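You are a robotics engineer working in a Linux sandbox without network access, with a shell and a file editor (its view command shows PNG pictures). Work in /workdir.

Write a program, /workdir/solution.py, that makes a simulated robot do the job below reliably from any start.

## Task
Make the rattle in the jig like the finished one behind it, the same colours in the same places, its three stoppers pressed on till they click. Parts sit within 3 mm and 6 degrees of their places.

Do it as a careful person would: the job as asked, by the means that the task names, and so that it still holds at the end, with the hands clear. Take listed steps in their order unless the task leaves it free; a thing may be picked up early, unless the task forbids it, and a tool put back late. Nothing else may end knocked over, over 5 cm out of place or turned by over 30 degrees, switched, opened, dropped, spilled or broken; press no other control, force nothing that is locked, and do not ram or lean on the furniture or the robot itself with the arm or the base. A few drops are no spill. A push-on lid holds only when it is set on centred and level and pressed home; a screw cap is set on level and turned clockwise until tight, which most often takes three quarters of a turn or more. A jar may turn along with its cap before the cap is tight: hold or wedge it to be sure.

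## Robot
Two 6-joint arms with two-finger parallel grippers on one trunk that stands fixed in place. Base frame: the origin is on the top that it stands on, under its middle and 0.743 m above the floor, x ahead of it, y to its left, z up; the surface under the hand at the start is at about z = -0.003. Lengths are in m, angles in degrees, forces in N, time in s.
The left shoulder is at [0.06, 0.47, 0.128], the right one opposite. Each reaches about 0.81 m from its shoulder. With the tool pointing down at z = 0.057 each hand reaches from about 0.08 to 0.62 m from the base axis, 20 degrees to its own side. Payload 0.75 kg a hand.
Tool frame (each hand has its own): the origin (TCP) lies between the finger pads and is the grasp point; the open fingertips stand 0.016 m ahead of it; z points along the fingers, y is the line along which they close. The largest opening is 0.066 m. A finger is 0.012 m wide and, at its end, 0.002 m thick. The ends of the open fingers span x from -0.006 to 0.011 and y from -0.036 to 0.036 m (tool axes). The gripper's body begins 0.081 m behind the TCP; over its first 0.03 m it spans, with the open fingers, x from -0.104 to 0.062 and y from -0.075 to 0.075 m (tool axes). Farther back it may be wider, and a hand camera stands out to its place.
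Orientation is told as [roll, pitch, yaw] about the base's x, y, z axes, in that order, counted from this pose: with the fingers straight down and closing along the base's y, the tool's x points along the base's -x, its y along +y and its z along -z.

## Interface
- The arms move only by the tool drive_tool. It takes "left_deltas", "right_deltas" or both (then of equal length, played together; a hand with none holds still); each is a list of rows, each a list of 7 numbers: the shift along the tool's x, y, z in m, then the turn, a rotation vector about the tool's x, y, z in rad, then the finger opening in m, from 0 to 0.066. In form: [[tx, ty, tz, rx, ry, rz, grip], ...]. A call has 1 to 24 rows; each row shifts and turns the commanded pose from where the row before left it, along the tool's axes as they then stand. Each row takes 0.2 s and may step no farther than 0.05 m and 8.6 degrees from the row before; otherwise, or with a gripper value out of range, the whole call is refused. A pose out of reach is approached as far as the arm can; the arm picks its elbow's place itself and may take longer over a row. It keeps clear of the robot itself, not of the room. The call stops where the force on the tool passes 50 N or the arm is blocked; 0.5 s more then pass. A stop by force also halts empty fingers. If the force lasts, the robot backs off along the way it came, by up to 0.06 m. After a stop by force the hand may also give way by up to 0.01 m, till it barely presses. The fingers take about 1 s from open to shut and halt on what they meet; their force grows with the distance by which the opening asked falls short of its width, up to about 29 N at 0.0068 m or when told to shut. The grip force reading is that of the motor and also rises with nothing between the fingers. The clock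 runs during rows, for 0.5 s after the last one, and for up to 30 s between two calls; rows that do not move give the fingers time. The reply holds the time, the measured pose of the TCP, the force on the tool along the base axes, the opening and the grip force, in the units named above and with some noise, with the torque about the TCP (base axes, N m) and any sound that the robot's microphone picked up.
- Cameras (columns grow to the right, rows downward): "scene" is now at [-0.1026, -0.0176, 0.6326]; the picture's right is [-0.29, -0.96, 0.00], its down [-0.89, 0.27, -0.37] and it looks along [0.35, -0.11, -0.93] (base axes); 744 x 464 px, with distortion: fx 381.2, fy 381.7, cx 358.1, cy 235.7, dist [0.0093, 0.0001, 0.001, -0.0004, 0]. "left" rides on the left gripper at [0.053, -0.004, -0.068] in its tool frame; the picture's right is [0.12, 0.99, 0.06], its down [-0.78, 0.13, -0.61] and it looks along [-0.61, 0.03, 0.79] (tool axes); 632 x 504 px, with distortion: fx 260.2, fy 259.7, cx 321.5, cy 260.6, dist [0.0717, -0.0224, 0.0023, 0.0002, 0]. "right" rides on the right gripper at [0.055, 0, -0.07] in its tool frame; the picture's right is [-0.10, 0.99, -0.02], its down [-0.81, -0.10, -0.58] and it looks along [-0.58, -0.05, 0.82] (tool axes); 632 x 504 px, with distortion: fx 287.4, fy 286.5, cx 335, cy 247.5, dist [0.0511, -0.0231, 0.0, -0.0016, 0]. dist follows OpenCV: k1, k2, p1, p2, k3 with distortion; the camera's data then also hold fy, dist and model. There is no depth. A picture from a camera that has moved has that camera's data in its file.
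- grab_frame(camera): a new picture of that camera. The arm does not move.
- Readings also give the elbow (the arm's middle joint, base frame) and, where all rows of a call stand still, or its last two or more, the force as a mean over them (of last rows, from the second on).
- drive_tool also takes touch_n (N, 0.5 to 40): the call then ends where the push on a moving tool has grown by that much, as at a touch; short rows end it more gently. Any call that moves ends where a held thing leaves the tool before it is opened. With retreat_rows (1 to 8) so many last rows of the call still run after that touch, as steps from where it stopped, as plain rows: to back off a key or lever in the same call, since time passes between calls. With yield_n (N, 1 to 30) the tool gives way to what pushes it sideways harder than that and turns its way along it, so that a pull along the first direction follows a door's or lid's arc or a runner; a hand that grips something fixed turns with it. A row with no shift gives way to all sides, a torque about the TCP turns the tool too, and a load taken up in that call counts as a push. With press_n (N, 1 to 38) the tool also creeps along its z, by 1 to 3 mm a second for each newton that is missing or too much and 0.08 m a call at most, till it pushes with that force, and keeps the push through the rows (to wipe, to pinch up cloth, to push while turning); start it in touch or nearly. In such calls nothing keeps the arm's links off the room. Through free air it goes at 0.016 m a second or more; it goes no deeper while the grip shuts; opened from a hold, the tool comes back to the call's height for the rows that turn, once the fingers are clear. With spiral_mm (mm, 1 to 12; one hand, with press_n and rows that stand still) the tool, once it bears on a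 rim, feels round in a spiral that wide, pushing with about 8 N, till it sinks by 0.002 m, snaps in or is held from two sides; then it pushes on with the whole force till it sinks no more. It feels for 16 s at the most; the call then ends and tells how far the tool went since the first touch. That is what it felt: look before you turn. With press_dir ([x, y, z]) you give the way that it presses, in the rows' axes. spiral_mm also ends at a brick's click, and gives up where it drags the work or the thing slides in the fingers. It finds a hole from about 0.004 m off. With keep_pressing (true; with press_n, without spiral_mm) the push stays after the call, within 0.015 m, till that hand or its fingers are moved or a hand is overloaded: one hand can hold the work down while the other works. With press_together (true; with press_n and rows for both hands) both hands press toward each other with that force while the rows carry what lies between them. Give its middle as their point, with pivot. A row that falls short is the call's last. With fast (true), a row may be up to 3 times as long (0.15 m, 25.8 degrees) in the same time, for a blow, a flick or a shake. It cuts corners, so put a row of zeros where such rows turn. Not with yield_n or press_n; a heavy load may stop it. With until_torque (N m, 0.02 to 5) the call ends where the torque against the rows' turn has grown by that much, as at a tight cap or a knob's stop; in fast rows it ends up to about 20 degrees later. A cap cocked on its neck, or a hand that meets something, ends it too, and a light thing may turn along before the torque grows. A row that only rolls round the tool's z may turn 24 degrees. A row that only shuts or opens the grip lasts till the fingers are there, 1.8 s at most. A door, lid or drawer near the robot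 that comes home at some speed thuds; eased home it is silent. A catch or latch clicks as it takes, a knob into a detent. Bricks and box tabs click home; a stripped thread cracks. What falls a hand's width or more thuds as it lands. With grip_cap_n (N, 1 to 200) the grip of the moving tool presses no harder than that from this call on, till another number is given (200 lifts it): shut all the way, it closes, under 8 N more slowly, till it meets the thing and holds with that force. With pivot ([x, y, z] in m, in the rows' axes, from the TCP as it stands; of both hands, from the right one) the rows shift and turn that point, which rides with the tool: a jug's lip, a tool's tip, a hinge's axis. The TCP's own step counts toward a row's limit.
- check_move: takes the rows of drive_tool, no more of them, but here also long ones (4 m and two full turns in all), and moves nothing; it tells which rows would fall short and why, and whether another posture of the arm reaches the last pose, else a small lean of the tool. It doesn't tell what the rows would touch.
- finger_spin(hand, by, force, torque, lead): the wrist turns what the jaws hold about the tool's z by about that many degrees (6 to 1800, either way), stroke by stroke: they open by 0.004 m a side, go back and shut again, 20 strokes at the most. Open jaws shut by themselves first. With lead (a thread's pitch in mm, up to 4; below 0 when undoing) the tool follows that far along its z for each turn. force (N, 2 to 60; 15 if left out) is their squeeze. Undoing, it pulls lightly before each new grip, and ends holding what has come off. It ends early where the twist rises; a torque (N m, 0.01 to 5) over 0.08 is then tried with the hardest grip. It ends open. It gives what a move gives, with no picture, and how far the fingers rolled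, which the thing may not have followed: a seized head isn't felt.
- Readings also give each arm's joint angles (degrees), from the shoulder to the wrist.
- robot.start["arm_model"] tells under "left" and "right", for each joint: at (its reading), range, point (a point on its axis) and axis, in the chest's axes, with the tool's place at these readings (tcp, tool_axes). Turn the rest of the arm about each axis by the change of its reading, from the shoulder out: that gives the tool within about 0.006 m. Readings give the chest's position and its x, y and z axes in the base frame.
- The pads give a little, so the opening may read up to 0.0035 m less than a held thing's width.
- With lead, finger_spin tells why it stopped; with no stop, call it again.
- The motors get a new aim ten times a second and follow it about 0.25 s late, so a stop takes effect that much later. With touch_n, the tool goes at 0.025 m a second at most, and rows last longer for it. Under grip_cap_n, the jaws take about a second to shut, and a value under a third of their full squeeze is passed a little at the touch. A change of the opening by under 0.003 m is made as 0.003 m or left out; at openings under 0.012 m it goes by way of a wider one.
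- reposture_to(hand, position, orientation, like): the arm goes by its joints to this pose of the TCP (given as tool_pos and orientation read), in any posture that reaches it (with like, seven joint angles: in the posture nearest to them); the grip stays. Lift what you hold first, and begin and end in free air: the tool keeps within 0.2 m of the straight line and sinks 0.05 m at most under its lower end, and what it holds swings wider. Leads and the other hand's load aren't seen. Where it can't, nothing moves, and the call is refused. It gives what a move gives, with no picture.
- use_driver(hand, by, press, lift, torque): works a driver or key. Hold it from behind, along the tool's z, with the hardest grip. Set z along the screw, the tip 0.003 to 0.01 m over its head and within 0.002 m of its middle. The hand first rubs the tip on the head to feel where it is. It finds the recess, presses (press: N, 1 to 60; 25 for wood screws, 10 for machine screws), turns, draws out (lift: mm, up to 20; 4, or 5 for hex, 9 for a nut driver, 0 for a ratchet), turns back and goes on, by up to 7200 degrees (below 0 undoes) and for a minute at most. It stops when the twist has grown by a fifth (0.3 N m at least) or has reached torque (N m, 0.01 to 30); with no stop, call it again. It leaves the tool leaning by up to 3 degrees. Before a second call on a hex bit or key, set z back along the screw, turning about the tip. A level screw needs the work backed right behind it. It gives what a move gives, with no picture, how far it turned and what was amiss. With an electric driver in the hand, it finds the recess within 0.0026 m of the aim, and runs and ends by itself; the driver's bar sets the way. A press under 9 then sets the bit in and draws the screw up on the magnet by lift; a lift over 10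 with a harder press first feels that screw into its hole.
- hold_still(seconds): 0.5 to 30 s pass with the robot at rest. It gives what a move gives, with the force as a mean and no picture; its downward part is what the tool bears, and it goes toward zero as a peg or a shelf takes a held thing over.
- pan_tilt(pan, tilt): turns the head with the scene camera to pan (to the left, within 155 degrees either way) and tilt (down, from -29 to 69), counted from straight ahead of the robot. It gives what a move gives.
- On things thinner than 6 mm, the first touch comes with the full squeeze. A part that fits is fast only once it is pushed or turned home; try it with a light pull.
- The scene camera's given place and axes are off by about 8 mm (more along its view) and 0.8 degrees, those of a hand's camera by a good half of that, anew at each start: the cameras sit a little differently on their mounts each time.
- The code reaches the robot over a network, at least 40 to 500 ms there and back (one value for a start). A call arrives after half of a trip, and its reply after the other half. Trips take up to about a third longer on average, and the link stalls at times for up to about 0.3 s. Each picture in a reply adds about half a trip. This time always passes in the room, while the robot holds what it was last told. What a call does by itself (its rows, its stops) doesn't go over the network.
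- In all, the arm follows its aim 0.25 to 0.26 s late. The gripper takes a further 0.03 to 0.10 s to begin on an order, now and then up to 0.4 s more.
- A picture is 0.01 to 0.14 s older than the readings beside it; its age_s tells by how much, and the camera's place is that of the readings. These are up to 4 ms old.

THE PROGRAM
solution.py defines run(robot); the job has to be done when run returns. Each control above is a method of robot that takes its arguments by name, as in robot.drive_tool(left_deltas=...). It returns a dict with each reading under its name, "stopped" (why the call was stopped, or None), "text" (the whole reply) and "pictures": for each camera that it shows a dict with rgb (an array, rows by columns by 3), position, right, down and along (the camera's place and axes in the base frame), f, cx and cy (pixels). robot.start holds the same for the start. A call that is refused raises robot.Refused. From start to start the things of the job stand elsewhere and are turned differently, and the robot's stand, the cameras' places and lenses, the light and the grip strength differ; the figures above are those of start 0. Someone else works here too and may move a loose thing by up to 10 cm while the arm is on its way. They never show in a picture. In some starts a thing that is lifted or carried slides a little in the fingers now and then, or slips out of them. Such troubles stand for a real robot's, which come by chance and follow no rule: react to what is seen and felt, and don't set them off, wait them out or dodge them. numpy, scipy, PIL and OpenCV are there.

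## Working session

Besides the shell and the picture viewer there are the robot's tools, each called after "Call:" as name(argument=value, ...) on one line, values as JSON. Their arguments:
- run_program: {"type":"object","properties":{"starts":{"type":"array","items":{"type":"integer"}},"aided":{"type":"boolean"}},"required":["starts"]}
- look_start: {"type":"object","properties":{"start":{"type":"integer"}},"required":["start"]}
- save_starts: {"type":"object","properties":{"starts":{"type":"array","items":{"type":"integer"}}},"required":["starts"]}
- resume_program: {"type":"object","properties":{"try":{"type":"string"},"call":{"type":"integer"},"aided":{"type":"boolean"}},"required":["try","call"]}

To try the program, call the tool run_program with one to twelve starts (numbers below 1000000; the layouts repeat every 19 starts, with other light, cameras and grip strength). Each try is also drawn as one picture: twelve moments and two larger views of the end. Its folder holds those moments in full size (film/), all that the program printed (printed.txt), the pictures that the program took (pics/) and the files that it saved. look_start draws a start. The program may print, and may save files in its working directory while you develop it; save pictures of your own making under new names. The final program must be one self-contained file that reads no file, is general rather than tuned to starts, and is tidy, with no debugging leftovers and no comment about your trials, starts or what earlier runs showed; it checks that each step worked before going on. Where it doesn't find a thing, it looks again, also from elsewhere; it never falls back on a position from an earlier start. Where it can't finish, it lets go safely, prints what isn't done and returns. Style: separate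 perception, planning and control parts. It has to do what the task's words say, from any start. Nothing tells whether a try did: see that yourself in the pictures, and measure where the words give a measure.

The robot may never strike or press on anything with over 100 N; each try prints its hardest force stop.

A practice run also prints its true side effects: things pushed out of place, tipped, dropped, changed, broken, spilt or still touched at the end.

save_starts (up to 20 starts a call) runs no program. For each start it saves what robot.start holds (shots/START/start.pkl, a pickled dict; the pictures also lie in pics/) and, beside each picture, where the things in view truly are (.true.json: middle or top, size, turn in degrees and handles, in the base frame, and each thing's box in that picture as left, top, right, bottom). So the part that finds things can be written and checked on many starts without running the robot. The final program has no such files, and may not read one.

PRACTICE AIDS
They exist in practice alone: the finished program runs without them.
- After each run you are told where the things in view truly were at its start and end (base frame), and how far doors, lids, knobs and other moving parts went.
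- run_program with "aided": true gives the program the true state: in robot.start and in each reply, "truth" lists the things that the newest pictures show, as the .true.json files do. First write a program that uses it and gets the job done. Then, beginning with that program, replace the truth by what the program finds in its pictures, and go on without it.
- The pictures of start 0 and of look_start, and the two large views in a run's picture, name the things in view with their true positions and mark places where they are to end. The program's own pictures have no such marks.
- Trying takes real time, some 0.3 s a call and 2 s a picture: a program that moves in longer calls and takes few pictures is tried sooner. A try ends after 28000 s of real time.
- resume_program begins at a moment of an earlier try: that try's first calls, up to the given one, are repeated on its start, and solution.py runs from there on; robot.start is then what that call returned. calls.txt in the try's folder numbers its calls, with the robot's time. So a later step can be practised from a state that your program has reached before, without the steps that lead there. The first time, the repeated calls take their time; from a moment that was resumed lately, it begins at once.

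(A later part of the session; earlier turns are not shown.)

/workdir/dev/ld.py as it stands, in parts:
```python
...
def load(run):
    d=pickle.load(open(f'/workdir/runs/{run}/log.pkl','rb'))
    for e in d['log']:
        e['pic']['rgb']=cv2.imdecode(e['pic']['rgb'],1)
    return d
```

```bash
cd /workdir && cat src/60_job.py; ls dev src runs
```

```text
# ======================================================================================
# The job
# ======================================================================================


class GiveUp(Exception):
    """The job cannot be finished."""


class Assembler:
    def __init__(self, robot):
        start = robot.start
        kinematics = {side: Kinematics(start["arm_model"][side], start["chest position"]) for side in SIDES}
        brackets = {side: invert(read_pose(start, side)) @ View(side, start["pictures"][side]).nominal for side in SIDES}
        self.robot = robot
        self.calibration = Calibration(kinematics, brackets)
        self.bench = Bench(self.calibration)
        self.planner = Planner(self.bench)
        self.arms = {side: Arm(robot, side, self.calibration) for side in SIDES}
        self.parked = set()
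        self.arm = self.arms["right"]

    # ---- moving about

    def go(self, pose, width=None):
        """Take the working arm to a pose by a clear path."""
        arm = self.arm
        arm.width = arm.width if width is None else width
        path = None if pose is None else self.planner.route(arm.side, arm.pose, pose, max(arm.width, arm.opening))
        if path is None:
            raise Mishap(f"the {arm.side} arm has no clear way")
        self.parked.discard(arm.side)
        arm.follow(path)

    def park(self, *sides):
        for side in sorted(set(sides) - self.parked):
            self.arm = self.arms[side]
            self.go(self.planner.parking(side))
            self.parked.add(side)

    def work_with(self, side):
        self.park(*set(SIDES) - {side})
        self.arm = self.arms[side]
        return self.arm

    def head_view(self, pan=0.0, tilt=60.0):
        self.robot.pan_tilt(pan=pan, tilt=tilt)
        view = View("scene", self.robot.grab_frame(camera="scene")["pictures"]["scene"])
        self.calibration.place(view)
        return view

    # ---- getting ready

    def find_jig_and_stand(self):
        for side, arm in self.arms.items():
            raised = shifted(arm.pose, UP * np.clip(0.22 - arm.pose[2, 3], 0, 0.02))
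            bearing = self.planner.bearing(side, raised[:3, 3])
            drawn_in = hand_pose(self.planner.shoulder(side) + turn(z=bearing) @ [0.2, 0, 0.12], bearing)
            arm.follow(self.planner.swing(side, raised, drawn_in, 0)[1:])
        for pan, tilt in HEAD_POSES:
            view = self.head_view(pan, tilt)
            if self.calibration.find_jig(view) and self.bench.find_stand(view):
                return
        raise GiveUp("the jig and the finished rattle were not found")

    def calibrate(self, side):
        """Show the hand camera the jig from several sides."""
        arm, calibration = self.work_with(side), self.calibration
        near, far = (0.09, 0.0) if side == self.planner.threading_side() else (-0.09, -0.03)
        fingers_seen, good_views = False, 0
        for x, swerve, height in ((near, 0, 0.22), (far, 60, 0.18), (near, 120, 0.18), (near, -60, 0.18), (far, -100, 0.18),
                                  (far, 30, 0.25), (near, -30, 0.25), (near, 90, 0.2), (far, 0, 0.18)):
            point = apply(calibration.jig(), [x, 0, PADDLE_TOP])
            yaw = self.planner.bearing(side, point) + swerve * DEG
            self.go(self.planner.viewpoint(side, point, yaw, height, 0.25 * height), MAX_OPENING)
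            view = arm.look()
            if not fingers_seen:
                fingers_seen = calibration.learn_from_fingers(view)
                view = view.without(finger_bodies(view))
            good_views += calibration.track_jig(view, first=good_views == 0) is not None
            if fingers_seen and good_views >= 5:
                return
        if not fingers_seen or good_views < 3:
            raise GiveUp(f"the {side} hand's camera could not be calibrated")

    def read_pattern(self):
        """Read the finished rattle's colours till two views agree."""
        arm, readings = self.work_with(self.planner.threading_side()), []
        for swerve, behind in ((0, 0.18), (12, 0.18), (-12, 0.18), (0, 0.22), (25, 0.22), (-25, 0.22), (0, 0.26)):
            stand = self.bench.stand
            point = apply(stand @ ON_STAND, [PIN_X[1], 0, SEATS[1]])
            self.go(self.planner.viewpoint(arm.side, point, heading(stand[:, 1]) + swerve * DEG, 0.55 * behind, behind))
            view = arm.look()
            pattern = self.bench.read_pattern(view) if self.bench.find_stand(view) else None
            if pattern in readings:
                return pattern
            readings += [pattern] if pattern else []
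        raise GiveUp("the finished rattle's colours could not be read")

    def survey(self, pan=0.0, tilt=60.0):
        """Look over the whole table with the head camera."""
        self.park(*SIDES)
        view = self.head_view(pan, tilt)
        self.calibration.track_jig(view)
        self.bench.find_boards(view)
        self.bench.spot_parts(view)

    # ---- finding a part

    def inspect(self, point, colour):
        """Look at a place from near by; gives the nearest part of the colour that is seen, or None."""
        planner = self.planner
        side = planner.side_for(point)
        arm = self.work_with(side)
        pose = planner.viewpoint(side, point, planner.bearing(side, point), 0.135, 0.03)
        if pose is None:
            return None
        self.go(pose, MAX_OPENING)
        seen = [part for part in self.bench.examine(arm.look(), point) if part.colour == colour]
        return min(seen, key=lambda part: length(part.centre - point), default=None)

    def find(self, colour):
        """A loose part of the colour, freshly seen by the hand that is to take it."""
        for pan, tilt in HEAD_POSES:
            for _ in range(6):
                lead = max((part for part in self.bench.parts if part.colour == colour), default=None,
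                           key=lambda part: part.score)
                if lead is None:
                    break
                part = self.inspect(lead.centre, colour)
                if (part is not None and length(part.centre - lead.centre) < 0.03
                        and self.planner.side_for(part.centre, self.arm.side) == self.arm.side):
                    return part
                self.bench.parts = [other for other in self.bench.parts if other is not lead]
            self.survey(pan, tilt)
        raise GiveUp(f"no {colour} {SHAPES[colour].name} was found")

    # ---- handling a part

    def pick(self, part):
        """Take a part; gives it with its pose in the tool's frame."""
        arm = self.arm
        grasp = self.planner.grasp(arm.side, part, facing(arm.pose))
        if grasp is None:
            raise Mishap("there is no room for the fingers")
        above = shifted(grasp.pose, UP * (part.half + 12 * MM))
        self.go(above, grasp.opening)
        arm.settle(above, 2 * MM, 3 * MM)
        view = arm.look()
        near = fit_thing(view, part, np.radians([1.5, 1.5, 10]), [4 * MM, 4 * MM, 2 * MM], 8 * MM)
        if not confirmed(view, near):
            raise Mishap("the part is no longer where it was")
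        pose = shifted(grasp.pose, near.centre - part.centre)
        on_table = near.centre[2] < self.calibration.table + 8 * MM and part.shape is CAP
        arm.settle(shifted(pose, UP * (part.half + 7 * MM)), 1 * MM, 1.5 * MM)
        arm.glide(pose)
        if not on_table:
            arm.settle(pose, 1.2 * MM, 1.2 * MM)
        near = fit_thing(arm.look(), near, np.radians([1.5, 1.5, 5]), [1 * MM, 1 * MM, 1 * MM], 4 * MM)
        arm.set_width(2 * part.radius - 7 * MM)
        held = Thing(part.colour, invert(arm.pose) @ near.pose)
        held.pose[1, 3] = 0
        self.bench.parts.remove(part)
        arm.glide(shifted(arm.pose, UP * 0.03))
        return self.check_held(arm.look(), held)

    def check_held(self, view, held):
        """The held part as it now sits in the fingers."""
        part = fit_thing(view, Thing(held.colour, view.tool @ held.pose), 4 * DEG, 1.0 * MM, 6 * MM)
        if self.arm.opening < 2 * held.radius - 5.5 * MM or not confirmed(view, part):
            raise Mishap("the part is not held")
        return Thing(held.colour, invert(view.tool) @ part.pose, part.score)

    def let_go(self, held):
        self.arm.set_width(2 * held.radius + 12 * MM)

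    def set_down(self, held):
        """Stand the held part on a bare place that both arms reach."""
        arm = self.arm
        for spot in self.planner.free_spots():
            pose = self.planner.carry(arm.side, held.pose, spot + UP * held.half, self.planner.bearing(arm.side, spot),
                                      2 * held.radius + 12 * MM, 22 * DEG)
            if pose is not None:
                break
        else:
            raise Mishap("there is no room to set the part down")
        lowest = min(apply(pose, held.points)[:, 2].min(), apply(pose, BLADE)[:, 2].min())
        pose = shifted(pose, UP * (spot[2] + 1 * MM - lowest))
        self.go(shifted(pose, UP * 0.015))
        arm.glide(pose, 5 * MM)
        self.let_go(held)
        self.bench.parts.append(Thing(held.colour, arm.pose @ held.pose, 3.0))
        arm.glide(shifted(arm.pose, UP * 0.03))

    def thread(self, held, pin):
        """Bring the held part over a pin and down on it."""
        arm, calibration = self.arm, self.calibration
        stick = calibration.jig()

        def over(gap, ahead=0.0):
            tip = apply(stick, [PIN_X[pin], 0, PIN_TOP])
            rotation = arm.pose[:3, :3]
            mouth = held.centre + held.axis * held.half * (1 if held.shape is CAP else -1)
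            return frame(rotation, tip + UP * gap + ahead * turn(z=facing(arm.pose))[:, 0] - rotation @ mouth)

        def measure():
            view = arm.look()
            part = self.check_held(view, held)
            found = calibration.track_jig(view.without([apply(view.tool, part.points)]))
            if found is None:
                raise Mishap("the jig is not in view")
            return part, found

        point = apply(stick, [PIN_X[pin], 12 * MM, PIN_TOP]) + UP * 0.022
        self.go(self.planner.carry(arm.side, held.pose, point, heading(stick[:, 1]), 2 * held.radius + 12 * MM))
        held, stick = measure()
        gap = (8 if held.shape is CAP else 4) * MM
        arm.glide(over(gap + 4 * MM))
        for _ in range(4):
            arm.settle(over(3 * MM), 0.35 * MM)
            held, stick = measure()
            if length((over(0) - arm.pose)[:2, 3]) < 0.5 * MM:
                break
        arm.glide(over(-3 * MM), 2 * MM)
        held, stick = measure()
        if held.shape is STOPPER:
            arm.press()
        else:
            arm.glide(over(-10 * MM), 2 * MM)
        held, stick = measure()
        self.let_go(held)
        arm.glide(shifted(arm.pose, UP * 0.03))
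        layer = calibration.filled[pin]
        calibration.filled[pin] += 1
        view = arm.look()
        calibration.track_jig(view)
        fit_thing(view, Thing(held.colour, stick @ seat(pin, layer)), 4 * DEG, [1 * MM, 1 * MM, 5 * MM], 6 * MM)

    def mount(self, colour, pin):
        for _ in range(4):
            part = self.find(colour)
            held = self.pick(part)
            if self.arm.side == self.planner.threading_side() and held.axis[2] < -np.cos(15 * DEG):
                self.thread(held, pin)
                return
            self.set_down(held)

    def assemble(self):
        self.find_jig_and_stand()
        threading = self.planner.threading_side()
        for side in sorted(SIDES, key=lambda side: side != threading):
            self.calibrate(side)
        pattern = self.read_pattern()
        self.survey()
        for layer, pin in itertools.product(range(4), range(3)):
            self.mount(pattern[pin][layer], pin)
        self.park(*SIDES)


def run(robot):
    Assembler(robot).assemble()
dev:
S.py
ba0.py
ba1.py
ba_007_start14.pkl
ba_007_start19.pkl
ba_007_start3.pkl
ba_007_start4.pkl
base.py
build.py
dbg.py
err1.py
exp1.py
fing.py
fits.py
fr.py
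ld.py
m0.png
m1.png
m2.png
m3.png
m4.png
mont.py
pics.py
plot.py
rec.py
t1.py
t2.py
t3.py
t4.py
t5.py
t6.py
t7.py
t8.py
t9.py
v.png
vis.py

runs:
002_start1
003_start0
004_start1
006_start14
006_start19
006_start3
006_start4
007_start14
007_start19
007_start3
007_start4
008_start12
008_start2
009_start14
009_start3
010_start13
010_start14
010_start2
010_start7

src:
10_geometry.py
20_things.py
30_views.py
32_jig.py
34_parts.py
36_bench.py
40_planning.py
50_control.py
60_job.py
```

```bash
cd /workdir && cat dev/dbg.py dev/exp1.py dev/fits.py dev/pics.py dev/rec.py dev/vis.py
```

```text
# ---------------------------------------------------------------- debug hooks (never in the final file)
import pickle, time, traceback, copy, sys
np.set_printoptions(linewidth=220, suppress=True, precision=1)
_LOG = []; _REC = []; _N = [0]; _TRUTH = {}
def log(*a): _LOG.append(' '.join(str(x) for x in a))
def _short(a):
    if isinstance(a, Thing): return f'<{a.colour} {a.centre*1e3} ax{a.axis*57.3} q{a.score:.2f}>'
    if isinstance(a, Grasp): return f'<grasp {_short(a.pose)} w{a.opening*1e3:.0f} c{a.cost:.1f}>'
    if isinstance(a, View): return f'view{a.n}'
    if isinstance(a, np.ndarray) and a.shape == (4, 4): return f'{a[:3,3]*1e3}y{facing(a)*57.3:.0f}t{a[:2,2]*57.3}'
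    if isinstance(a, np.ndarray): return str(a*1e3) if a.size < 7 else 'arr'
    if isinstance(a, float): return f'{a:.4g}'
    if isinstance(a, (list, tuple)): return '[' + ' '.join(_short(x) for x in a[:8]) + ']'
    return str(a)[:60] if isinstance(a, (str, int, bool, type(None), np.bool_)) else ''
class _Spy:
    def __init__(s, r): s.r = r; s.start = r.start; s.Refused = r.Refused
    def __getattr__(s, name):
        def call(**kw):
            _N[0] += 1
            rep = getattr(s.r, name)(**kw)
            known = ('left_', 'right_', 'chest', 'head', 'clock', 'stopped', 'text', 'pictures', 'truth', 'taken', 'left joints', 'right joints')
            extra = {k: v for k, v in rep.items() if not k.startswith(known)}
            if name == 'drive_tool':
                for side in SIDES:
                    if side + '_deltas' in kw:
                        log(f'    #{_N[0]} t{rep["clock"]:.0f} {side[0]} n{len(kw[side+"_deltas"])}', np.array(rep[side+'_tool_pos'])*1e3, rep[side+'_orientation'], 'F', rep[side+'_ft_force'],
                            f'w{kw[side+"_deltas"][-1][6]*1e3:.1f}>{rep[side+"_opening"]*1e3:.1f}/{rep[side+"_finger_force"]}', {k: v for k, v in kw.items() if 'deltas' not in k} or '', rep['stopped'] or '', extra or '')
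            elif extra: log('    extra', extra)
            for t in rep.get('truth') or []: _TRUTH.setdefault(_N[0], []).append(t)
            return rep
        return call
_vi = View.__init__
def _vinit(s, *a): _vi(s, *a); s.n = _N[0]
View.__init__ = _vinit
def _lite(v):
    if not isinstance(v, View): return (v.colour, v.pose.copy(), v.score) if isinstance(v, Thing) else v
    d = {k: x for k, x in v.__dict__.items() if k not in ('rgb', 'cache', 'hidden')}; d['hidden'] = cv2.imencode('.png', v.hidden)[1]; return d
_DEPTH = []
def _trace(owner, name, quiet_in=(), rec=False, enter=False):
    f = owner[name] if isinstance(owner, dict) else getattr(owner, name, None)
    if f is None: return
    def g(*a, **k):
        quiet = any(q in _DEPTH for q in quiet_in)
        if enter: log(' ' * len(_DEPTH) + f'>{name}', *map(_short, a))
        pre = copy.deepcopy({q: x for q, x in a[0].__dict__.items() if q != 'kinematics'}) if rec and isinstance(a[0], Calibration) else None
        args = [_lite(x) for x in a[pre is not None:]] if rec else None
        _DEPTH.append(name); t = time.process_time()
        try: r = f(*a, **k)
        except Exception as e:
            if not getattr(e, 'told', 0): log('!!', name, repr(e)); e.told = 1; print(f'#{_N[0]}', '/'.join(_DEPTH), repr(e)[:150])
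            raise
        finally: _DEPTH.pop()
        if rec and not quiet: _REC.append(dict(name=name, ctx=list(_DEPTH), args=args, pre=pre, out=_lite(r), q=_LASTFIT[0]))
        if not quiet and (not enter or r is not None): log(' ' * len(_DEPTH) + f'{name}', *([] if enter else map(_short, a[:3 if name != 'fit_thing' else 2])), '->', _short(r), _LASTFIT[0] if pre else '', f'{time.process_time()-t:.1f}s')
        return r
    if isinstance(owner, dict): owner[name] = g
    else: setattr(owner, name, g)
_LASTFIT = [None]; _fo = fit_outline
def fit_outline(*a):
    f = _fo(*a); _LASTFIT[0] = f'{f.matched}/{f.tried}' + (f' wob{f.values[35:44]*np.r_[[57.3]*3,[1e3]*5,57.3]} tab{f.values[32]*1e3:.1f} s{f.values[34]:.3f}' if len(f.values) > 40 else ''); return f
_trace(globals(), 'fit_thing', ('locate_part',), True); _trace(globals(), 'locate_part', (), True)
for _n in ('learn_from_jig', 'learn_from_fingers'): _trace(Calibration, _n, (), True)
for _n in ('find_stand', 'read_pattern', 'find_boards'): _trace(Bench, _n)
for _n in ('grasp', 'carry', 'viewpoint'): _trace(Planner, _n)
for _n, _f in list(vars(Assembler).items()):
    if callable(_f) and _n not in ('__init__', 'work_with', 'assemble', 'park'): _trace(Assembler, _n, enter=True)
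_af = Arm.follow
def _follow(s, path, *a, **k):
    r = _af(s, path, *a, **k); log('      miss', (s.pose - path[-1])[:3, 3] * 1e3, 'dq*10', (s.joints + s.calibration.offsets(s.side) - s.kinematics.inverse(path[-1])) * 573, 'lag', s.lag / s.PLAY); return r
Arm.follow = _follow
_ai = Assembler.__init__; _JOB = []
def _ainit(s, r): _ai(s, r); _JOB.append(s)
Assembler.__init__ = _ainit
_run = run
def run(robot):
    try: _run(_Spy(robot))
    except BaseException: log(traceback.format_exc()); print(traceback.format_exc()[-300:])
    finally:
        open('log.txt', 'w').write('\n'.join(_LOG))
        pickle.dump(dict(rec=_REC, truth=_TRUTH, start={k: v for k, v in robot.start.items() if k != 'pictures'}), open('rec.pkl', 'wb'))
        print('calls', _N[0], 'cpu', round(time.process_time()), 'filled', _JOB[0].calibration.filled)
def _assemble(self):
    self.find_jig_and_stand()
    for side in ('right', 'left'): self.calibrate(side)
    self.survey()
    self.set_down(self.pick(self.find('red')))
    cal = self.calibration; out = []
    for k, (force, down) in enumerate([(6, 3), (12, 3), (200, 3), (200, 8), (12, 8), (200, 0), (12, 0), (200, 3)]):
        part = self.find('red'); arm = self.arm
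        pose = hand_pose(part.centre, self.planner.bearing(arm.side, part.centre) + (k % 3 - 1) * 6 * DEG, 0, np.array([2.7 * MM, 0, TIP_Z - part.half]))
        self.go(shifted(pose, UP * .012), 2 * part.radius + .01); arm.settle(shifted(pose, UP * .006), 1.2 * MM, 1.5 * MM)
        near = fit_thing(arm.look(), part, np.radians([1.5, 1.5, 10]), [4 * MM, 4 * MM, 3 * MM], 8 * MM)
        pose = shifted(pose, near.centre - part.centre)
        arm.glide(shifted(pose, -UP * down * MM), 3 * MM); a = apply(invert(arm.pose), near.centre) * 1e3; F = arm.reply[arm.side + '_ft_force'][2]; tilt = arm.pose[2, :2] * 57.3
        arm.set_width(0, grip_cap_n=force); w = arm.opening
        held = Thing('red', invert(arm.pose) @ near.pose); held.pose[1, 3] = 0
        try:
            arm.glide(shifted(arm.pose, UP * 0.014), 4 * MM)
            held = self.check_held(arm.look(), held); h1 = held.centre * 1e3; w1 = arm.opening
            arm.drive([arm.command] * 24); arm.drive([arm.command] * 24)
            held = self.check_held(arm.look(), held)
            out.append(f'{force} {down} at{a} F{F} t{tilt} w {w*1e3:.1f} {w1*1e3:.1f} {arm.opening*1e3:.1f} {h1} {held.centre*1e3} ax{held.axis[:2]*57.3}')
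            arm.glide(shifted(pose, UP * 2 * MM))
        except Mishap as e:
            out.append(f'{force} {down} at{a} F{F} t{tilt} w {w*1e3:.1f} LOST')
        arm.set_width(0.05, grip_cap_n=200); arm.glide(shifted(arm.pose, UP * 0.03))
    open('out.txt', 'w').write(f's {cal.scale:.3f}\n' + '\n'.join(out) + '\n')
    # staircase
    p = apply(cal.jig(), [0.044, 0, 0.13]); self.go(hand_pose(p, heading(cal.jig()[:, 1])))
    kin = arm.kinematics; data = []
    def step(dq, rows, tag):
        q = kin.inverse(arm.command)
        arm.drive([kin.forward(q + np.radians(dq) * (i + 1) / rows) for i in range(rows)])
        data.append((tag, kin.inverse(arm.command), arm.joints, read_pose(arm.reply, arm.side), arm.command))
    for tag, d in (('wrist', [0, 0, 0, .1, .1, 0]), ('ws', [.07, .35, 0, 0, 0, 0]), ('elbow', [0, 0, .15, 0, 0, 0])):
        d = np.array(d); step(d * 8, 4, tag)
        for s in [-1] * 9 + [1] * 9: step(d * s, 1, tag)
        for s, r in ((-6, 1), (6, 1), (-6, 5), (6, 5), (-4, 1), (4, 1), (-8, 1), (8, 1), (-8, 4)): step(d * s, r, tag)
    pickle.dump(data, open('stairs.pkl', 'wb'))
Assembler.assemble = _assemble
from rec import *
import sys
lo,hi=(int(sys.argv[2]),int(sys.argv[3])) if len(sys.argv)>3 else (0,1e9); want=sys.argv[4] if len(sys.argv)>4 else ''
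ims=[]
for r in sys.argv[1].split(','):
  for e in recs(r,('locate_part',) if want=='loc' else ('fit_thing',),lo,hi):
    v=e['args'][0]; t=e['out']
    if want=='loc': ims.append(crop(v,t or Thing(e['args'][1],frame(origin=e['args'][2])),f"#{v.n} {e['args'][1]} {t and round(t.score,2)}",160)); continue
    if (t.colour=='wood')!=(want=='examine') or ('read_pattern' in e['ctx'] and not want) or (want and want not in e['ctx']+[t.colour]): continue
    d=(t.centre-e['args'][1].centre)@v.tool[:3,:3]*1e3
    ims.append(crop(v,t,f"#{v.n} {e['ctx'][-1]} q{t.score:.2f}\n{d[0]:.1f} {d[1]:.1f} {d[2]:.1f} tilt{np.degrees(np.arccos(t.axis[2])):.1f}",prior=e['args'][1]))
cv2.imwrite('v.png',mont(ims[:72],min(9,len(ims))))
from rec import *
import sys
ims=[]
for n in sys.argv[2:]:
    im=cv2.imread(picfile(sys.argv[1],int(n))); cv2.putText(im,n,(5,20),0,.7,(255,0,255),2); ims.append(im)
cv2.imwrite('v.png',mont(ims,min(3,len(ims))))
from vis import *
import pickle,glob
def rundir(r):
    a,b=r.split(':'); return f'/workdir/runs/{int(a):03d}_start{b}'
_c={}
import functools
@functools.cache
def picmap(r):
    calls=[int(l.split()[0]) for l in open(rundir(r)+'/calls.txt') if 'grab_frame' in l]
    files=sorted((f for f in glob.glob(rundir(r)+'/pics/*.png') if '/000_' not in f),key=lambda f:int(f.split('/')[-1].split('_')[0]))
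    if len(calls)!=len(files): print('pics',len(files),'grabs',len(calls))
    return dict(zip(calls,files))
def picfile(r,n): return picmap(r)[n]
def mkview(r,d):
    v=object.__new__(View); v.__dict__.update(d); v.hidden=cv2.imdecode(d['hidden'],0); f=picfile(r,d['n'])
    if f not in _c:
        if len(_c)>20: _c.clear()
        _c[f]=(cv2.imread(f)[...,::-1].astype(np.float32),{})
    v.rgb,v.cache=_c[f]; return v
def full(r,x):
    if isinstance(x,dict) and 'focal' in x: return mkview(r,x)
    if isinstance(x,tuple) and len(x)==3 and isinstance(x[0],str): return Thing(*x)
    return x
@functools.cache
def raw(r): return pickle.load(open(rundir(r)+'/rec.pkl','rb'))
def recs(r,names=None,lo=0,hi=1e9):
    for e in raw(r)['rec']:
        if (names is None or e['name'] in names) and lo<=e['args'][0]['n']<=hi:
            yield dict(e,args=[full(r,x) for x in e['args']],out=full(r,e['out']))
def mkcal(r,pre):
    st=raw(r)['start']; c=object.__new__(Calibration); c.__dict__.update(pre); c.kinematics={s:Kinematics(st['arm_model'][s],st['chest position']) for s in SIDES}; return c
from S import *
from mont import mont
def rp(rep,s): return frame(Rotation.from_euler('xyz',rep[s+'_orientation'],degrees=True).as_matrix()@FINGERS_DOWN,rep[s+'_tool_pos'])
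def crop(v,t,text='',size=200,pad=1.7,prior=None):
    c=v.project(t.centre); r=max(12,pad*abs(v.project(t.points)-c).max()); k=size/2/r
    M=np.array([[k,0,size/2-k*c[0]],[0,k,size/2-k*c[1]]])
    im=cv2.warpAffine(v.rgb.astype(np.uint8)[...,::-1],M,(size,size),flags=cv2.INTER_CUBIC)
    for th,col in ((prior,(255,255,0)),(t,(255,0,255))):
        if th is None: continue
        P=v.project(apply(th.pose,np.vstack([outline_of(v,th.shape,th.pose)]+([circle(th.shape.ring,th.shape.half,24),[0,0,th.shape.half]] if th.shape.ring and th is t else [[0,0,th.shape.half]]))))
        for p in P[v.shows(P)][::1 if th is t else 4]: cv2.circle(im,tuple(np.round((M[:,:2]@p+M[:,2])*8).astype(int)),5,col,-1,cv2.LINE_AA,3)
    for i,l in enumerate(text.split('\n')):
        cv2.putText(im,l,(2,11+12*i),0,.38,(0,0,0),3); cv2.putText(im,l,(2,11+12*i),0,.38,(255,255,255),1)
    return im
```

```bash
cd /workdir && for s in 7 2 13; do echo == $s; cat runs/010_start$s/out.txt; done
```

```text
== 7
s 1.070
6 3 at[ 4.9  0.4 14.2] F11.9 t[-0.5 -0. ] w 40.9 LOST
12 3 at[ 2.6 -0.9 14.1] F9.7 t[-0.2 -0. ] w 33.4 33.3 33.3 [ 2.8 -0.2 14.2] [ 2.8 -0.2 14.2] ax[-1.1  0. ]
200 3 at[ 1.3  0.7 14. ] F13.3 t[ 0.1 -0. ] w 32.9 32.9 32.7 [ 1.3 -0.2 14.1] [ 1.3 -0.2 14.3] ax[-0.6  0.1]
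200 8 at[ 2.  -0.5 14.3] F21.2 t[-0.2 -0. ] w 32.3 32.3 32.3 [ 2.6 -0.1 14.1] [ 2.6 -0.1 14.1] ax[-1.4  0. ]
12 8 at[ 2.2  0.  14.2] F20.3 t[-0.1  0.1] w 35.7 33.3 33.3 [ 2.2 -0.1 14.2] [ 2.1 -0.1 14.2] ax[-1.2  0.1]
200 0 at[ 2.5  1.6 14.2] F5.9 t[-0.1 -0. ] w 32.9 32.9 32.9 [ 2.2 -0.2 14.1] [ 2.2 -0.2 14.1] ax[-1.  0.]
12 0 at[ 3.2  0.2 14.5] F11.4 t[0.  0.2] w 32.5 32.1 32.1 [ 3.6 -0.1 14.2] [ 3.6 -0.1 14.2] ax[-0.8 -0.1]
200 3 at[ 4.   0.9 14.5] F2.9 t[-0.5 -0.1] w 31.9 31.9 31.9 [ 4.7 -0.  14.1] [ 4.7 -0.  14.2] ax[-1.6  0.3]
== 2
s 0.956
6 3 at[ 2.4 -0.1 15.2] F16.8 t[0.1 0. ] w 28.9 28.9 28.9 [ 2.2 -0.3 14.8] [ 2.2 -0.3 14.8] ax[-1.7 -0.4]
12 3 at[ 2.   0.2 15.2] F16.8 t[-0.   0.1] w 28.5 28.5 28.5 [ 2.7 -0.3 14.9] [ 2.7 -0.3 14.8] ax[-1.5 -0.4]
200 3 at[ 2.2  0.  15.1] F17.7 t[-0.3 -0. ] w 27.7 27.7 27.7 [ 2.6 -0.3 14.9] [ 2.5 -0.3 15.1] ax[-2.3 -0.2]
200 8 at[ 2.4 -0.8 15.2] F24.0 t[-0.1  0.1] w 28.9 28.9 28.9 [ 2.4 -0.3 14.8] [ 2.5 -0.3 14.8] ax[-1.5 -0.2]
12 8 at[ 1.9 -0.9 15.2] F18.6 t[-0.1  0.2] w 30.8 28.5 28.5 [ 1.8 -0.2 14.8] [ 1.9 -0.2 14.7] ax[-2.1 -0.2]
200 0 at[ 1.9 -0.6 15.4] F8.8 t[ 0.3 -0.1] w 27.7 27.7 27.7 [ 2.2 -0.3 14.8] [ 2.2 -0.3 14.9] ax[-2.  -0.8]
12 0 at[ 4.1 -0.7 15.5] F4.4 t[-0.3 -0. ] w 29.6 29.6 29.6 [ 4.  -0.2 14.7] [ 4.1 -0.2 14.7] ax[-1.9 -0. ]
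200 3 at[ 2.7  0.4 15. ] F8.9 t[-0.   0.2] w 28.5 28.5 28.5 [ 3.7 -0.2 14.5] [ 3.7 -0.2 14.7] ax[-1.5 -0.1]
== 13
s 1.028
6 3 at[ 2.2 -0.4 14.2] F11.8 t[0.  0.3] w 40.6 LOST
12 3 at[ 1.8 -0.1 14.4] F14.3 t[ 0.2 -0.2] w 33.6 31.9 31.9 [ 1.9  0.2 14.2] [ 1.9  0.2 14.2] ax[-1.6  0.1]
200 3 at[ 1.9 -0.6 14.2] F13.4 t[0.3 0. ] w 31.4 31.4 31.4 [ 1.9  0.1 14.1] [ 1.9  0.1 14.1] ax[-1.4 -0.2]
200 8 at[ 2.9 -0.3 15. ] F21.5 t[-0.4  0.1] w 31.1 31.1 31.1 [ 3.2  0.1 14.3] [ 3.2  0.1 14.3] ax[-2.4  0. ]
12 8 at[ 3.1 -0.4 14.5] F16.8 t[-0.1  0. ] w 32.5 31.9 31.9 [ 3.3  0.2 14.3] [ 3.3  0.1 14.2] ax[-1.9  0.1]
200 0 at[ 1.1 -0.2 14.3] F8.7 t[ 0.2 -0.1] w 31.4 31.4 31.4 [ 1.3  0.1 14. ] [ 1.3  0.1 14.2] ax[-1.5  0. ]
12 0 at[ 2.3 -0.5 14.1] F14.6 t[-0.   0.3] w 41.7 LOST
200 3 at[ 2.1 -0.1 14.4] F10.4 t[0.3 0.1] w 31.4 31.4 31.4 [ 2.2  0.1 14.1] [ 2.2  0.2 14.2] ax[-1.5  0. ]
```

```bash
cd /workdir && cat > dev/st.py <<'E'
import pickle,numpy as np,sys
np.set_printoptions(linewidth=220,suppress=True,precision=2)
for s in sys.argv[1:]:
    d=pickle.load(open(f'runs/010_start{s}/stairs.pkl','rb'))
    print(s,np.degrees(d[0][2]))
    for tag,js in (('wrist',(3,4)),('ws',(0,1)),('elbow',(2,))):
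        e=[x for x in d if x[0]==tag]
        for j in js:
            c=np.degrees([x[1][j] for x in e]); m=np.degrees([x[2][j] for x in e])
            print(' j',j,'cmd ',' '.join(f'{v:4.0f}' for v in (c-c[0])*100))
            print('     meas',' '.join(f'{v:4.0f}' for v in (m-c[0])*100))
E
python3 dev/st.py 7 2 13; grep -n -A25 '>pick' runs/010_start14/log.txt | cut -c1-200 | head -40
```

```text
7 [61.42 32.52 63.17  0.92 83.84 56.33]
 j 3 cmd     0  -10  -20  -30  -40  -50  -60  -70  -80  -90  -80  -70  -60  -50  -40  -30  -20  -10    0  -60    0  -60    0  -40    0  -80    0  -80
     meas  -88  -79  -79 -107 -107 -107 -110 -146 -154 -154 -154 -154 -154 -149 -149 -149 -121 -107 -107 -110 -110 -132  -93 -112  -87 -124  -99 -151
 j 4 cmd     0  -10  -20  -30  -40  -50  -60  -70  -80  -90  -80  -70  -60  -50  -40  -30  -20  -10   -0  -60   -0  -60    0  -40    0  -80    0  -80
     meas  -49  -42  -46  -25  -26  -26  -32  -63  -70  -70  -70  -70  -69  -29  -29  -29   12   11   11   -4   -6  -41  -35  -20  -14  -45  -24  -75
 j 0 cmd     0   -7  -14  -21  -28  -35  -42  -49  -56  -63  -56  -49  -42  -35  -28  -21  -14   -7   -0  -42   -0  -42   -0  -28   -0  -56   -0  -56
     meas    6   10   -0   -2   -9  -10  -13  -13  -28  -39  -36  -40  -31  -29  -32   -8   -9   -8    3   -7   14   10   11   10   12   -9   -1  -25
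 j 1 cmd     0  -35  -70 -105 -140 -175 -210 -245 -280 -315 -280 -245 -210 -175 -140 -105  -70  -35   -0 -210   -0 -210   -0 -140   -0 -280   -0 -280
     meas   32   33   37   45   41   38   43   25  -27  -73  -66  -66  -66  -73  -71  -64  -26   -8   40   38   44   37   34   39   46    2   49    7
 j 2 cmd     0  -15  -30  -45  -60  -75  -90 -105 -120 -135 -120 -105  -90  -75  -60  -45  -30  -15   -0  -90   -0  -90   -0  -60   -0 -120   -0 -120
     meas  -53  -58  -58  -49  -49  -89  -96 -118 -121 -139 -138 -139 -145 -151 -111 -109  -99  -59  -35  -38  -35 -114  -48  -45  -38  -67  -43 -117
2 [49.71 24.88 78.32  1.12 78.31 51.16]
 j 3 cmd     0  -10  -20  -30  -40  -50  -60  -70  -80  -90  -80  -70  -60  -50  -40  -30  -20  -10   -0  -60   -0  -60   -0  -40   -0  -80   -0  -80
     meas  -33  -39  -31  -31  -31  -31  -49  -44  -44  -44  -44  -49  -51  -51  -51  -47  -46  -38   -1  -17  -17  -41   -4  -11   -9  -52  -17  -36
 j 4 cmd     0  -10  -20  -30  -40  -50  -60  -70  -80  -90  -80  -70  -60  -50  -40  -30  -20  -10    0  -60    0  -60    0  -40    0  -80    0  -80
     meas  -31  -28  -18  -18  -16  -16  -48  -72  -74  -74  -74  -72  -86  -84  -84  -57  -43  -36  -30  -44  -42  -51  -48  -37  -23  -88  -34  -73
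 j 0 cmd     0   -7  -14  -21  -28  -35  -42  -49  -56  -63  -56  -49  -42  -35  -28  -21  -14   -7    0  -42    0  -42    0  -28    0  -56    0  -56
     meas  -46  -39  -39  -39  -41  -43  -56  -59  -68  -70  -73  -75  -65  -65  -67  -59  -53  -49  -45  -55  -61  -61  -57  -60  -48  -82  -50  -53
 j 1 cmd     0  -35  -70 -105 -140 -175 -210 -245 -280 -315 -280 -245 -210 -175 -140 -105  -70  -35   -0 -210   -0 -210   -0 -140   -0 -280   -0 -280
     meas -100  -80  -78  -81  -78  -83  -85  -92 -129 -183 -180 -187 -186 -186 -181 -185 -147 -143  -97 -102  -96  -92  -89  -82  -84 -158 -122 -140
 j 2 cmd     0  -15  -30  -45  -60  -75  -90 -105 -120 -135 -120 -105  -90  -75  -60  -45  -30  -15   -0  -90   -0  -90   -0  -60   -0 -120   -0 -120
     meas   -5  -10  -15  -24  -30  -29  -73  -75  -68 -102 -103  -98  -93  -87  -94  -50  -22  -27    1  -40  -38  -57  -49  -49  -46 -113  -46  -99
13 [66.   39.41 54.39 -3.44 87.83 60.74]
 j 3 cmd     0  -10  -20  -30  -40  -50  -60  -70  -80  -90  -80  -70  -60  -50  -40  -30  -20  -10    0  -60    0  -60    0  -40    0  -80    0  -80
     meas -113 -113 -113 -113 -113 -106 -106 -129 -129 -132 -154 -158 -154 -154 -110 -110 -110  -85  -85 -112  -81  -98  -98  -98  -98 -121  -76 -156
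 j 4 cmd     0  -10  -20  -30  -40  -50  -60  -70  -80  -90  -80  -70  -60  -50  -40  -30  -20  -10    0  -60    0  -60    0  -40    0  -80    0  -80
     meas   -9   -9   -9    4    7  -28  -26  -24  -25  -64  -64  -75  -59  -61  -58  -58  -66   -7   -7   -2    2   -7   -8   -7   -9  -12  -15  -38
 j 0 cmd     0   -7  -14  -21  -28  -35  -42  -49  -56  -63  -56  -49  -42  -35  -28  -21  -14   -7   -0  -42   -0  -42   -0  -28   -0  -56   -0  -56
     meas   -4   -1    1    2   -1   -0   -5   -9  -11  -31  -33  -33  -29  -33  -22  -22   -8   -3   -4   -7    9  -14    5    4    3  -23  -14  -20
 j 1 cmd     0  -35  -70 -105 -140 -175 -210 -245 -280 -315 -280 -245 -210 -175 -140 -105  -70  -35   -0 -210   -0 -210   -0 -140   -0 -280   -0 -280
     meas   12    7   12   11   15   12   12   -3  -16  -36  -34  -35  -39  -44  -44  -46  -46  -30   33   29   31   34   26   26   31  -22   11  -45
 j 2 cmd     0  -15  -30  -45  -60  -75  -90 -105 -120 -135 -120 -105  -90  -75  -60  -45  -30  -15   -0  -90   -0  -90   -0  -60   -0 -120   -0 -120
     meas   -2   -5   -4  -46  -88  -91  -89 -125 -135 -137 -137 -131 -132 -114 -111  -68  -67  -67  -13  -57  -42  -91  -38  -35  -36  -94  -38  -75
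101:>pick  <red [282.9 247.9  19.8] ax[ 0.5 -0.6 57.3] q1.99>
102- grasp  left <red [282.9 247.9  19.8] ax[ 0.5 -0.6 57.3] q1.99> -> <grasp [284.8 246.   31.3]y-45t[0. 0.] w46 c0.1>  0.0s
103- >go  [284.8 246.   46.6]y-45t[0. 0.] 0.04559
104-    #35 t76 l n4 [284.3 249.6  49.2] [-0.6, 0.5, -42.7] F [0.3, -2.5, 6.2] w45.6>46.1/0.1   
105-      miss [ 3.  -0.7  2.5] dq*10 [ 5.2 -1.8 -3.4 -4.4 -0.4  6.1] lag [ 1.  1.  1. -1. -1.  1.]
106-    #36 t76 l n1 [281.3 249.5  44.7] [-0.1, 1.2, -42.6] F [2.2, -1.0, 5.6] w45.6>46.1/0.1   
107-      miss [-0.  -0.8 -2.1] dq*10 [-1.7  4.3 -0.7  1.3 -2.1 -5.2] lag [-1.   1.   1.   1.   0.3 -1. ]
108- fit_thing view37 <red [282.9 247.9  19.8] ax[ 0.5 -0.6 57.3] q1.99> -> <red [283.3 247.8  21. ] ax[ 0.6 -0.7 57.3] q0.95>  0.0s
109-    #38 t78 l n1 [280.9 250.3  42.5] [-0.3, 1.1, -43.3] F [1.3, -3.3, 5.5] w45.6>46.1/0.0   
110-      miss [-0.8  0.1 -0.6] dq*10 [-0.5 -0.   1.4 -0.9 -0.9  4.4] lag [ 1.  1.  1. -1. -1.  1.]
111-    #39 t79 l n2 [282.2 250.6  33.5] [-0.3, 1.2, -43.0] F [1.5, -2.1, 5.5] w45.6>46.1/0.0   
112-      miss [0.5 0.4 0.7] dq*10 [ 1.6  0.  -1.8 -1.1  3.3  3.7] lag [ 1.  1.  1.  1. -1. -1.]
113- fit_thing view40 <red [283.3 247.8  21. ] ax[ 0.6 -0.7 57.3] q0.95> -> <red [283.5 247.8  21.1] ax[ 0.5 -0.6 57.3] q0.91>  0.0s
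114-    #41 t81 l n3 [282.4 251.   32.6] [-0.1, 1.0, -42.4] F [-1.8, 2.1, -1.5] w24.6>24.4/26.7  stopped in row 3 (left hand): the held thing left the tool; the commanded pose is now the measured one 
115-!! pick Mishap('the left arm was stopped: stopped in row 3 (left hand): the held thing left the tool; the commanded pose is now the measured one')
116-Traceback (most recent call last):
117-  File "solution.py", line 1532, in run
118-    try: _run(_Spy(robot))
119-         ~~~~^^^^^^^^^^^^^
120-  File "solution.py", line 1454, in run
121-    Assembler(robot).assemble()
122-    ~~~~~~~~~~~~~~~~~~~~~~~~~^^
123-  File "solution.py", line 1544, in _assemble
124-    self.set_down(self.pick(self.find('red')))
125-                  ~~~~~~~~~^^^^^^^^^^^^^^^^^^
126-  File "solution.py", line 1504, in g
```

```bash
cd /workdir && ls runs/010_start14 runs/010_start14/film; tail -5 runs/010_start14/calls.txt | cut -c1-300; grep -n 'learn_from_jig' runs/010_start14/log.txt | tail -2 | cut -c1-250; cd dev && python3 pics.py 10:14 37 40
```

```text
runs/010_start14:
calls.txt
film
film.png
log.txt
pics
printed.txt
rec.pkl
solution.py

runs/010_start14/film:
00_0s.png
01_6s.png
02_7s.png
03_21s.png
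04_27s.png
05_36s.png
06_44s.png
07_54s.png
08_65s.png
09_73s.png
10_79s.png
11_81s.png
37 76.8 s grab_frame
38 77.9 s drive_tool
39 79.0 s drive_tool
40 79.3 s grab_frame
41 81.2 s drive_tool
71: learn_from_jig  view28 -> [288.8 -75.3  -2. ]y-86t[-0.  0.] 486/564 wob[ 0.  -0.  -0.   0.8  0.2  0.2  0.6  0.   0. ] tab-2.2 s1.026 0.1s
79: learn_from_jig  view32 -> [289.8 -75.6  -2.2]y-86t[ 0. -0.] 212/274 wob[ 0.   0.  -0.  -0.8  0.2 -0.2  0.6  0.   0. ] tab-2.1 s1.026 0.1s
```

View /workdir/dev/v.png

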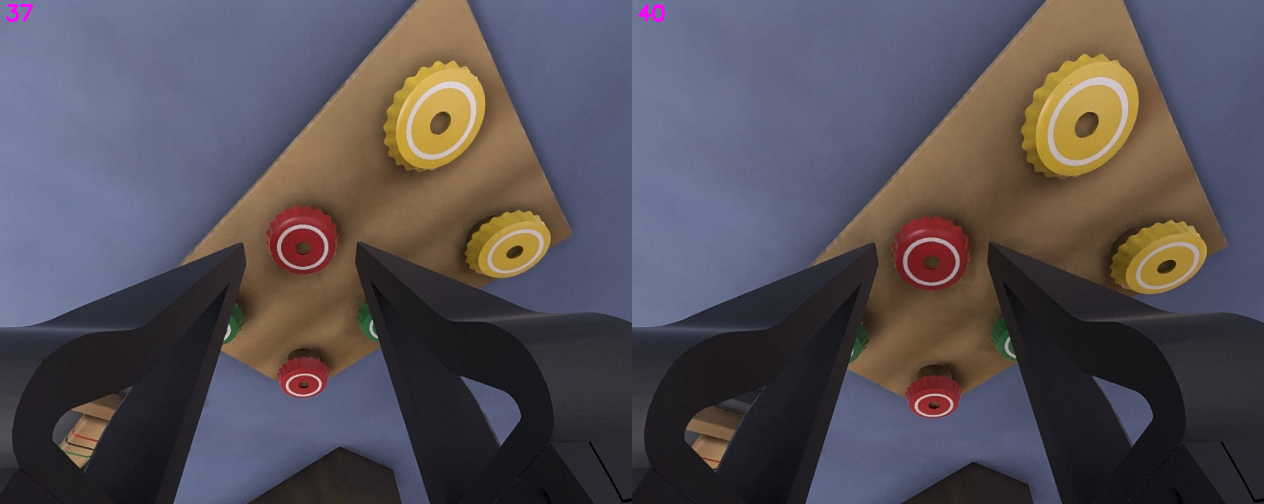

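View /workdir/runs/010_start14/film.png

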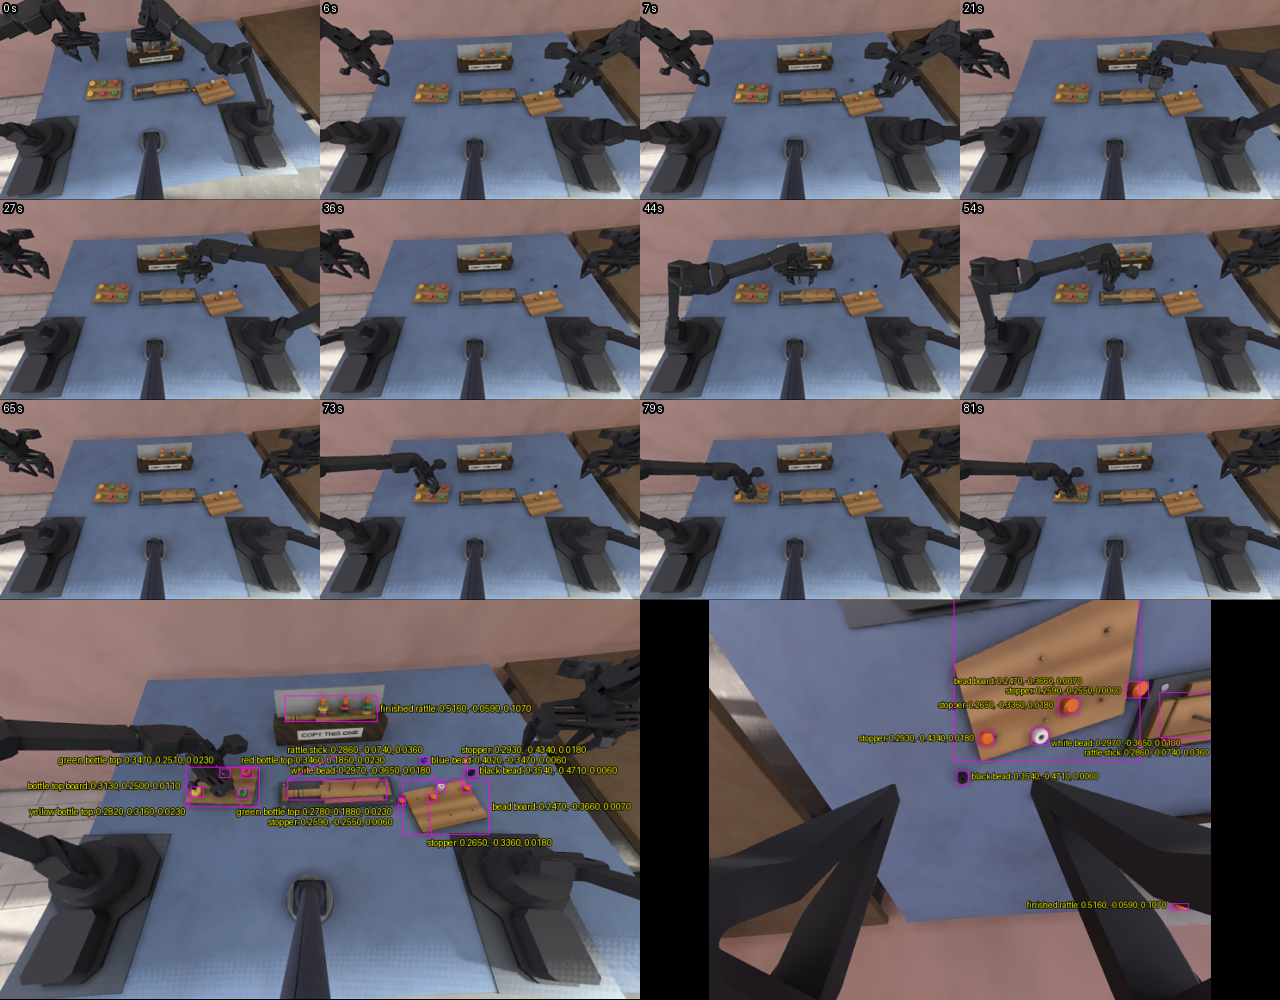

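```bash
cd /workdir && cat runs/010_start14/printed.txt | tail; cat shots/14/pics/000_scene.true.json | head -60 | tr -d ' \n' | cut -c1-1500
```

```text
#41 pick Mishap('the left arm was stopped: stopped in row 3 (left hand): the held thing left the tool; the commanded pose is now the measured one')
^^^^^^^^^^^^^^^^^^^^^^^^^^^^^^^
  File "solution.py", line 1144, in drive
    raise Mishap(f"the {self.side} arm was stopped: {self.reply['stopped']}")
<run_path>.Mishap: the left arm was stopped: stopped in row 3 (left hand): the held thing left the tool; the commanded pose is now the measured one

calls 41 cpu 6 filled [0, 0, 0]
{"time_s":0.0,"things":[{"name":"redbottletop","centre":[0.344,0.183,0.023],"size":[0.033,0.031,0.007],"yaw":79.0,"tilt":0,"foot_top_z":[0.02,0.027],"box":[262,185,276,197]},{"name":"whitebead","centre":[0.297,-0.365,0.018],"size":[0.017,0.017,0.016],"yaw":-53.0,"tilt":0,"foot_top_z":[0.01,0.027],"box":[488,187,498,196]},{"name":"yellowbottletop","centre":[0.345,0.31,0.023],"size":[0.033,0.031,0.007],"yaw":98.0,"tilt":0,"foot_top_z":[0.02,0.027],"box":[208,188,222,201]},{"name":"greenbottletop","centre":[0.276,0.185,0.023],"size":[0.033,0.031,0.007],"yaw":76.0,"tilt":0,"foot_top_z":[0.02,0.027],"box":[260,209,274,221]},{"name":"blackbead","centre":[0.354,-0.471,0.006],"size":[0.017,0.017,0.016],"yaw":63.0,"tilt":0,"foot_top_z":[-0.002,0.014],"box":[522,171,531,176]},{"name":"redbottletop","centre":[0.278,0.249,0.023],"size":[0.033,0.031,0.007],"yaw":-86.0,"tilt":0,"foot_top_z":[0.02,0.027],"box":[232,210,246,223]},{"name":"yellowbottletop","centre":[0.278,0.313,0.023],"size":[0.033,0.031,0.007],"yaw":-101.0,"tilt":0,"foot_top_z":[0.02,0.027],"box":[203,212,217,224]},{"name":"bluebead","centre":[0.402,-0.347,0.006],"size":[0.017,0.017,0.016],"yaw":8.0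,"tilt":0,"foot_top_z":[-0.002,0.014],"box":[469,156,478,165]},{"name":"greenbottletop","centre":[0.342,0.248,0.023],"size":[0.033,0.031,0.007],"yaw":-68.0,"tilt":0,"foot_top_z":[0.02,0.027],"box":[235,187,249,199]},{"name":"stopper","centre":[0.259,-0.255,0.006],"size":[0.016,0.016,0.016],"yaw":-21.0,"tilt":0,"foot_top_z":[-0.002
```

```bash
cd /workdir && cat > solution.py <<'E'
def run(robot):
    r = robot.grab_frame(camera="left")
    for t in r["truth"]:
        if 'red' in t['name']: print(t)
    print(robot.start['text'][:600])
E
```

```text
(no output)
```

Call:
resume_program(try="010_start14", call=41, aided=true)

```text
start 14: the program ran to its end; ended at 82 s after 1 calls; force stops 0; side effects: rattle tops is still touched; rattle is still touched; picture: runs/011_start14/film.png
truly, at the start (base frame, m): red bottle top middle [0.344, 0.183, 0.023], turned 79.0 degrees; white bead middle [0.297, -0.365, 0.018], turned -53.0 degrees; yellow bottle top middle [0.345, 0.31, 0.023], turned 98.0 degrees; green bottle top middle [0.276, 0.185, 0.023], turned 76.0 degrees; black bead middle [0.354, -0.471, 0.006], turned 63.0 degrees; red bottle top middle [0.278, 0.249, 0.023], turned -86.0 degrees; yellow bottle top middle [0.278, 0.313, 0.023], turned -101.0 degrees; blue bead middle [0.402, -0.347, 0.006], turned 8.0 degrees; green bottle top middle [0.342, 0.248, 0.023], turned -68.0 degrees; stopper middle [0.259, -0.255, 0.006], turned -21.0 degrees; stopper middle [0.265, -0.336, 0.018], turned 34.0 degrees; stopper middle [0.293, -0.434, 0.018], turned -53.0 degrees; finished rattle middle [0.516, -0.059, 0.107], turned -86.0 degrees; bottle top board middle [0.31, 0.248, 0.011], turned -91.0 degrees; rattle stick middle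 [0.286, -0.074, 0.036], turned -86.0 degrees; bead board middle [0.247, -0.366, 0.007], turned -76.0 degrees
truly, at the end (base frame, m): red bottle top middle [0.345, 0.185, 0.023], turned 78.0 degrees; white bead middle [0.297, -0.365, 0.018], turned -53.0 degrees; yellow bottle top middle [0.35, 0.314, 0.023], turned 97.0 degrees; green bottle top middle [0.278, 0.188, 0.023], turned 75.0 degrees; black bead middle [0.354, -0.471, 0.006], turned 63.0 degrees; red bottle top middle [0.279, 0.25, 0.029], turned -77.0 degrees; yellow bottle top middle [0.282, 0.316, 0.023], turned -101.0 degrees; blue bead middle [0.402, -0.347, 0.006], turned 8.0 degrees; green bottle top middle [0.347, 0.251, 0.023], turned -67.0 degrees; stopper middle [0.259, -0.255, 0.006], turned -21.0 degrees; stopper middle [0.265, -0.336, 0.018], turned 34.0 degrees; stopper middle [0.293, -0.434, 0.018], turned -53.0 degrees; bottle top board middle [0.313, 0.25, 0.011], turned -92.0 degrees; bead board middle [0.247, -0.366, 0.007], turned -76.0 degrees; rattle stick middle [0.286, -0.074, 0.036], turned -86.0 degrees; finished rattle middle [0.516, -0.059, 0.107], turned -86.0 degrees
{'name': 'red bottle top', 'centre': [0.345, 0.185, 0.023], 'size': [0.033, 0.031, 0.007], 'yaw': 78.0, 'tilt': 0, 'foot_top_z': [0.02, 0.027]}
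{'name': 'red bottle top', 'centre': [0.279, 0.25, 0.029], 'size': [0.033, 0.031, 0.007], 'yaw': -77.0, 'tilt': 37, 'foot_top_z': [0.013, 0.045]}
clock: 81.2
left_tool_pos: [0.2826, 0.2509, 0.0325]
left_orientation: [-0.1, 1.0, -42.4]
left_ft_force: [-1.5, 1.6, -2.5]
left_mean force: [0.91, -1.1, 5.42]
left_ft_torque: [-0.26, -0.25, 0.02]
left_opening: 0.0244
left_finger_force: 26.8
left_joint angles: [44.5, 4.7, 0.0, 124.6, 0.1, 51.8, 1.9]
left_elbow: [0.12, 0.4109, 0.4221]
right_tool_pos: [0.2583, -0.468, 0.2193]
right_orientation: [3.0, 0.3, 1.6]
right_ft_force: [0.5, 1.1, -0.1]
right_mean force: [9.18, 1.05, 3.34]
right_ft_torque: [-0.11, -0.01, -0.03]
right_opening: 0.0661
right_finger_force: 0.1
right_joint angles: [-2.5, -30.3, 0
```

```bash
cd /workdir && ls runs/011_start14/pics | tail -3; f=$(ls runs/011_start14/pics/*left.png | tail -1); python3 -c "
import cv2,sys
im=cv2.imread('$f'); cv2.imwrite('dev/v.png',cv2.resize(im[150:450,150:450],None,fx=3,fy=3,interpolation=cv2.INTER_CUBIC))"
```

```text
053_left.json
053_left.png
```

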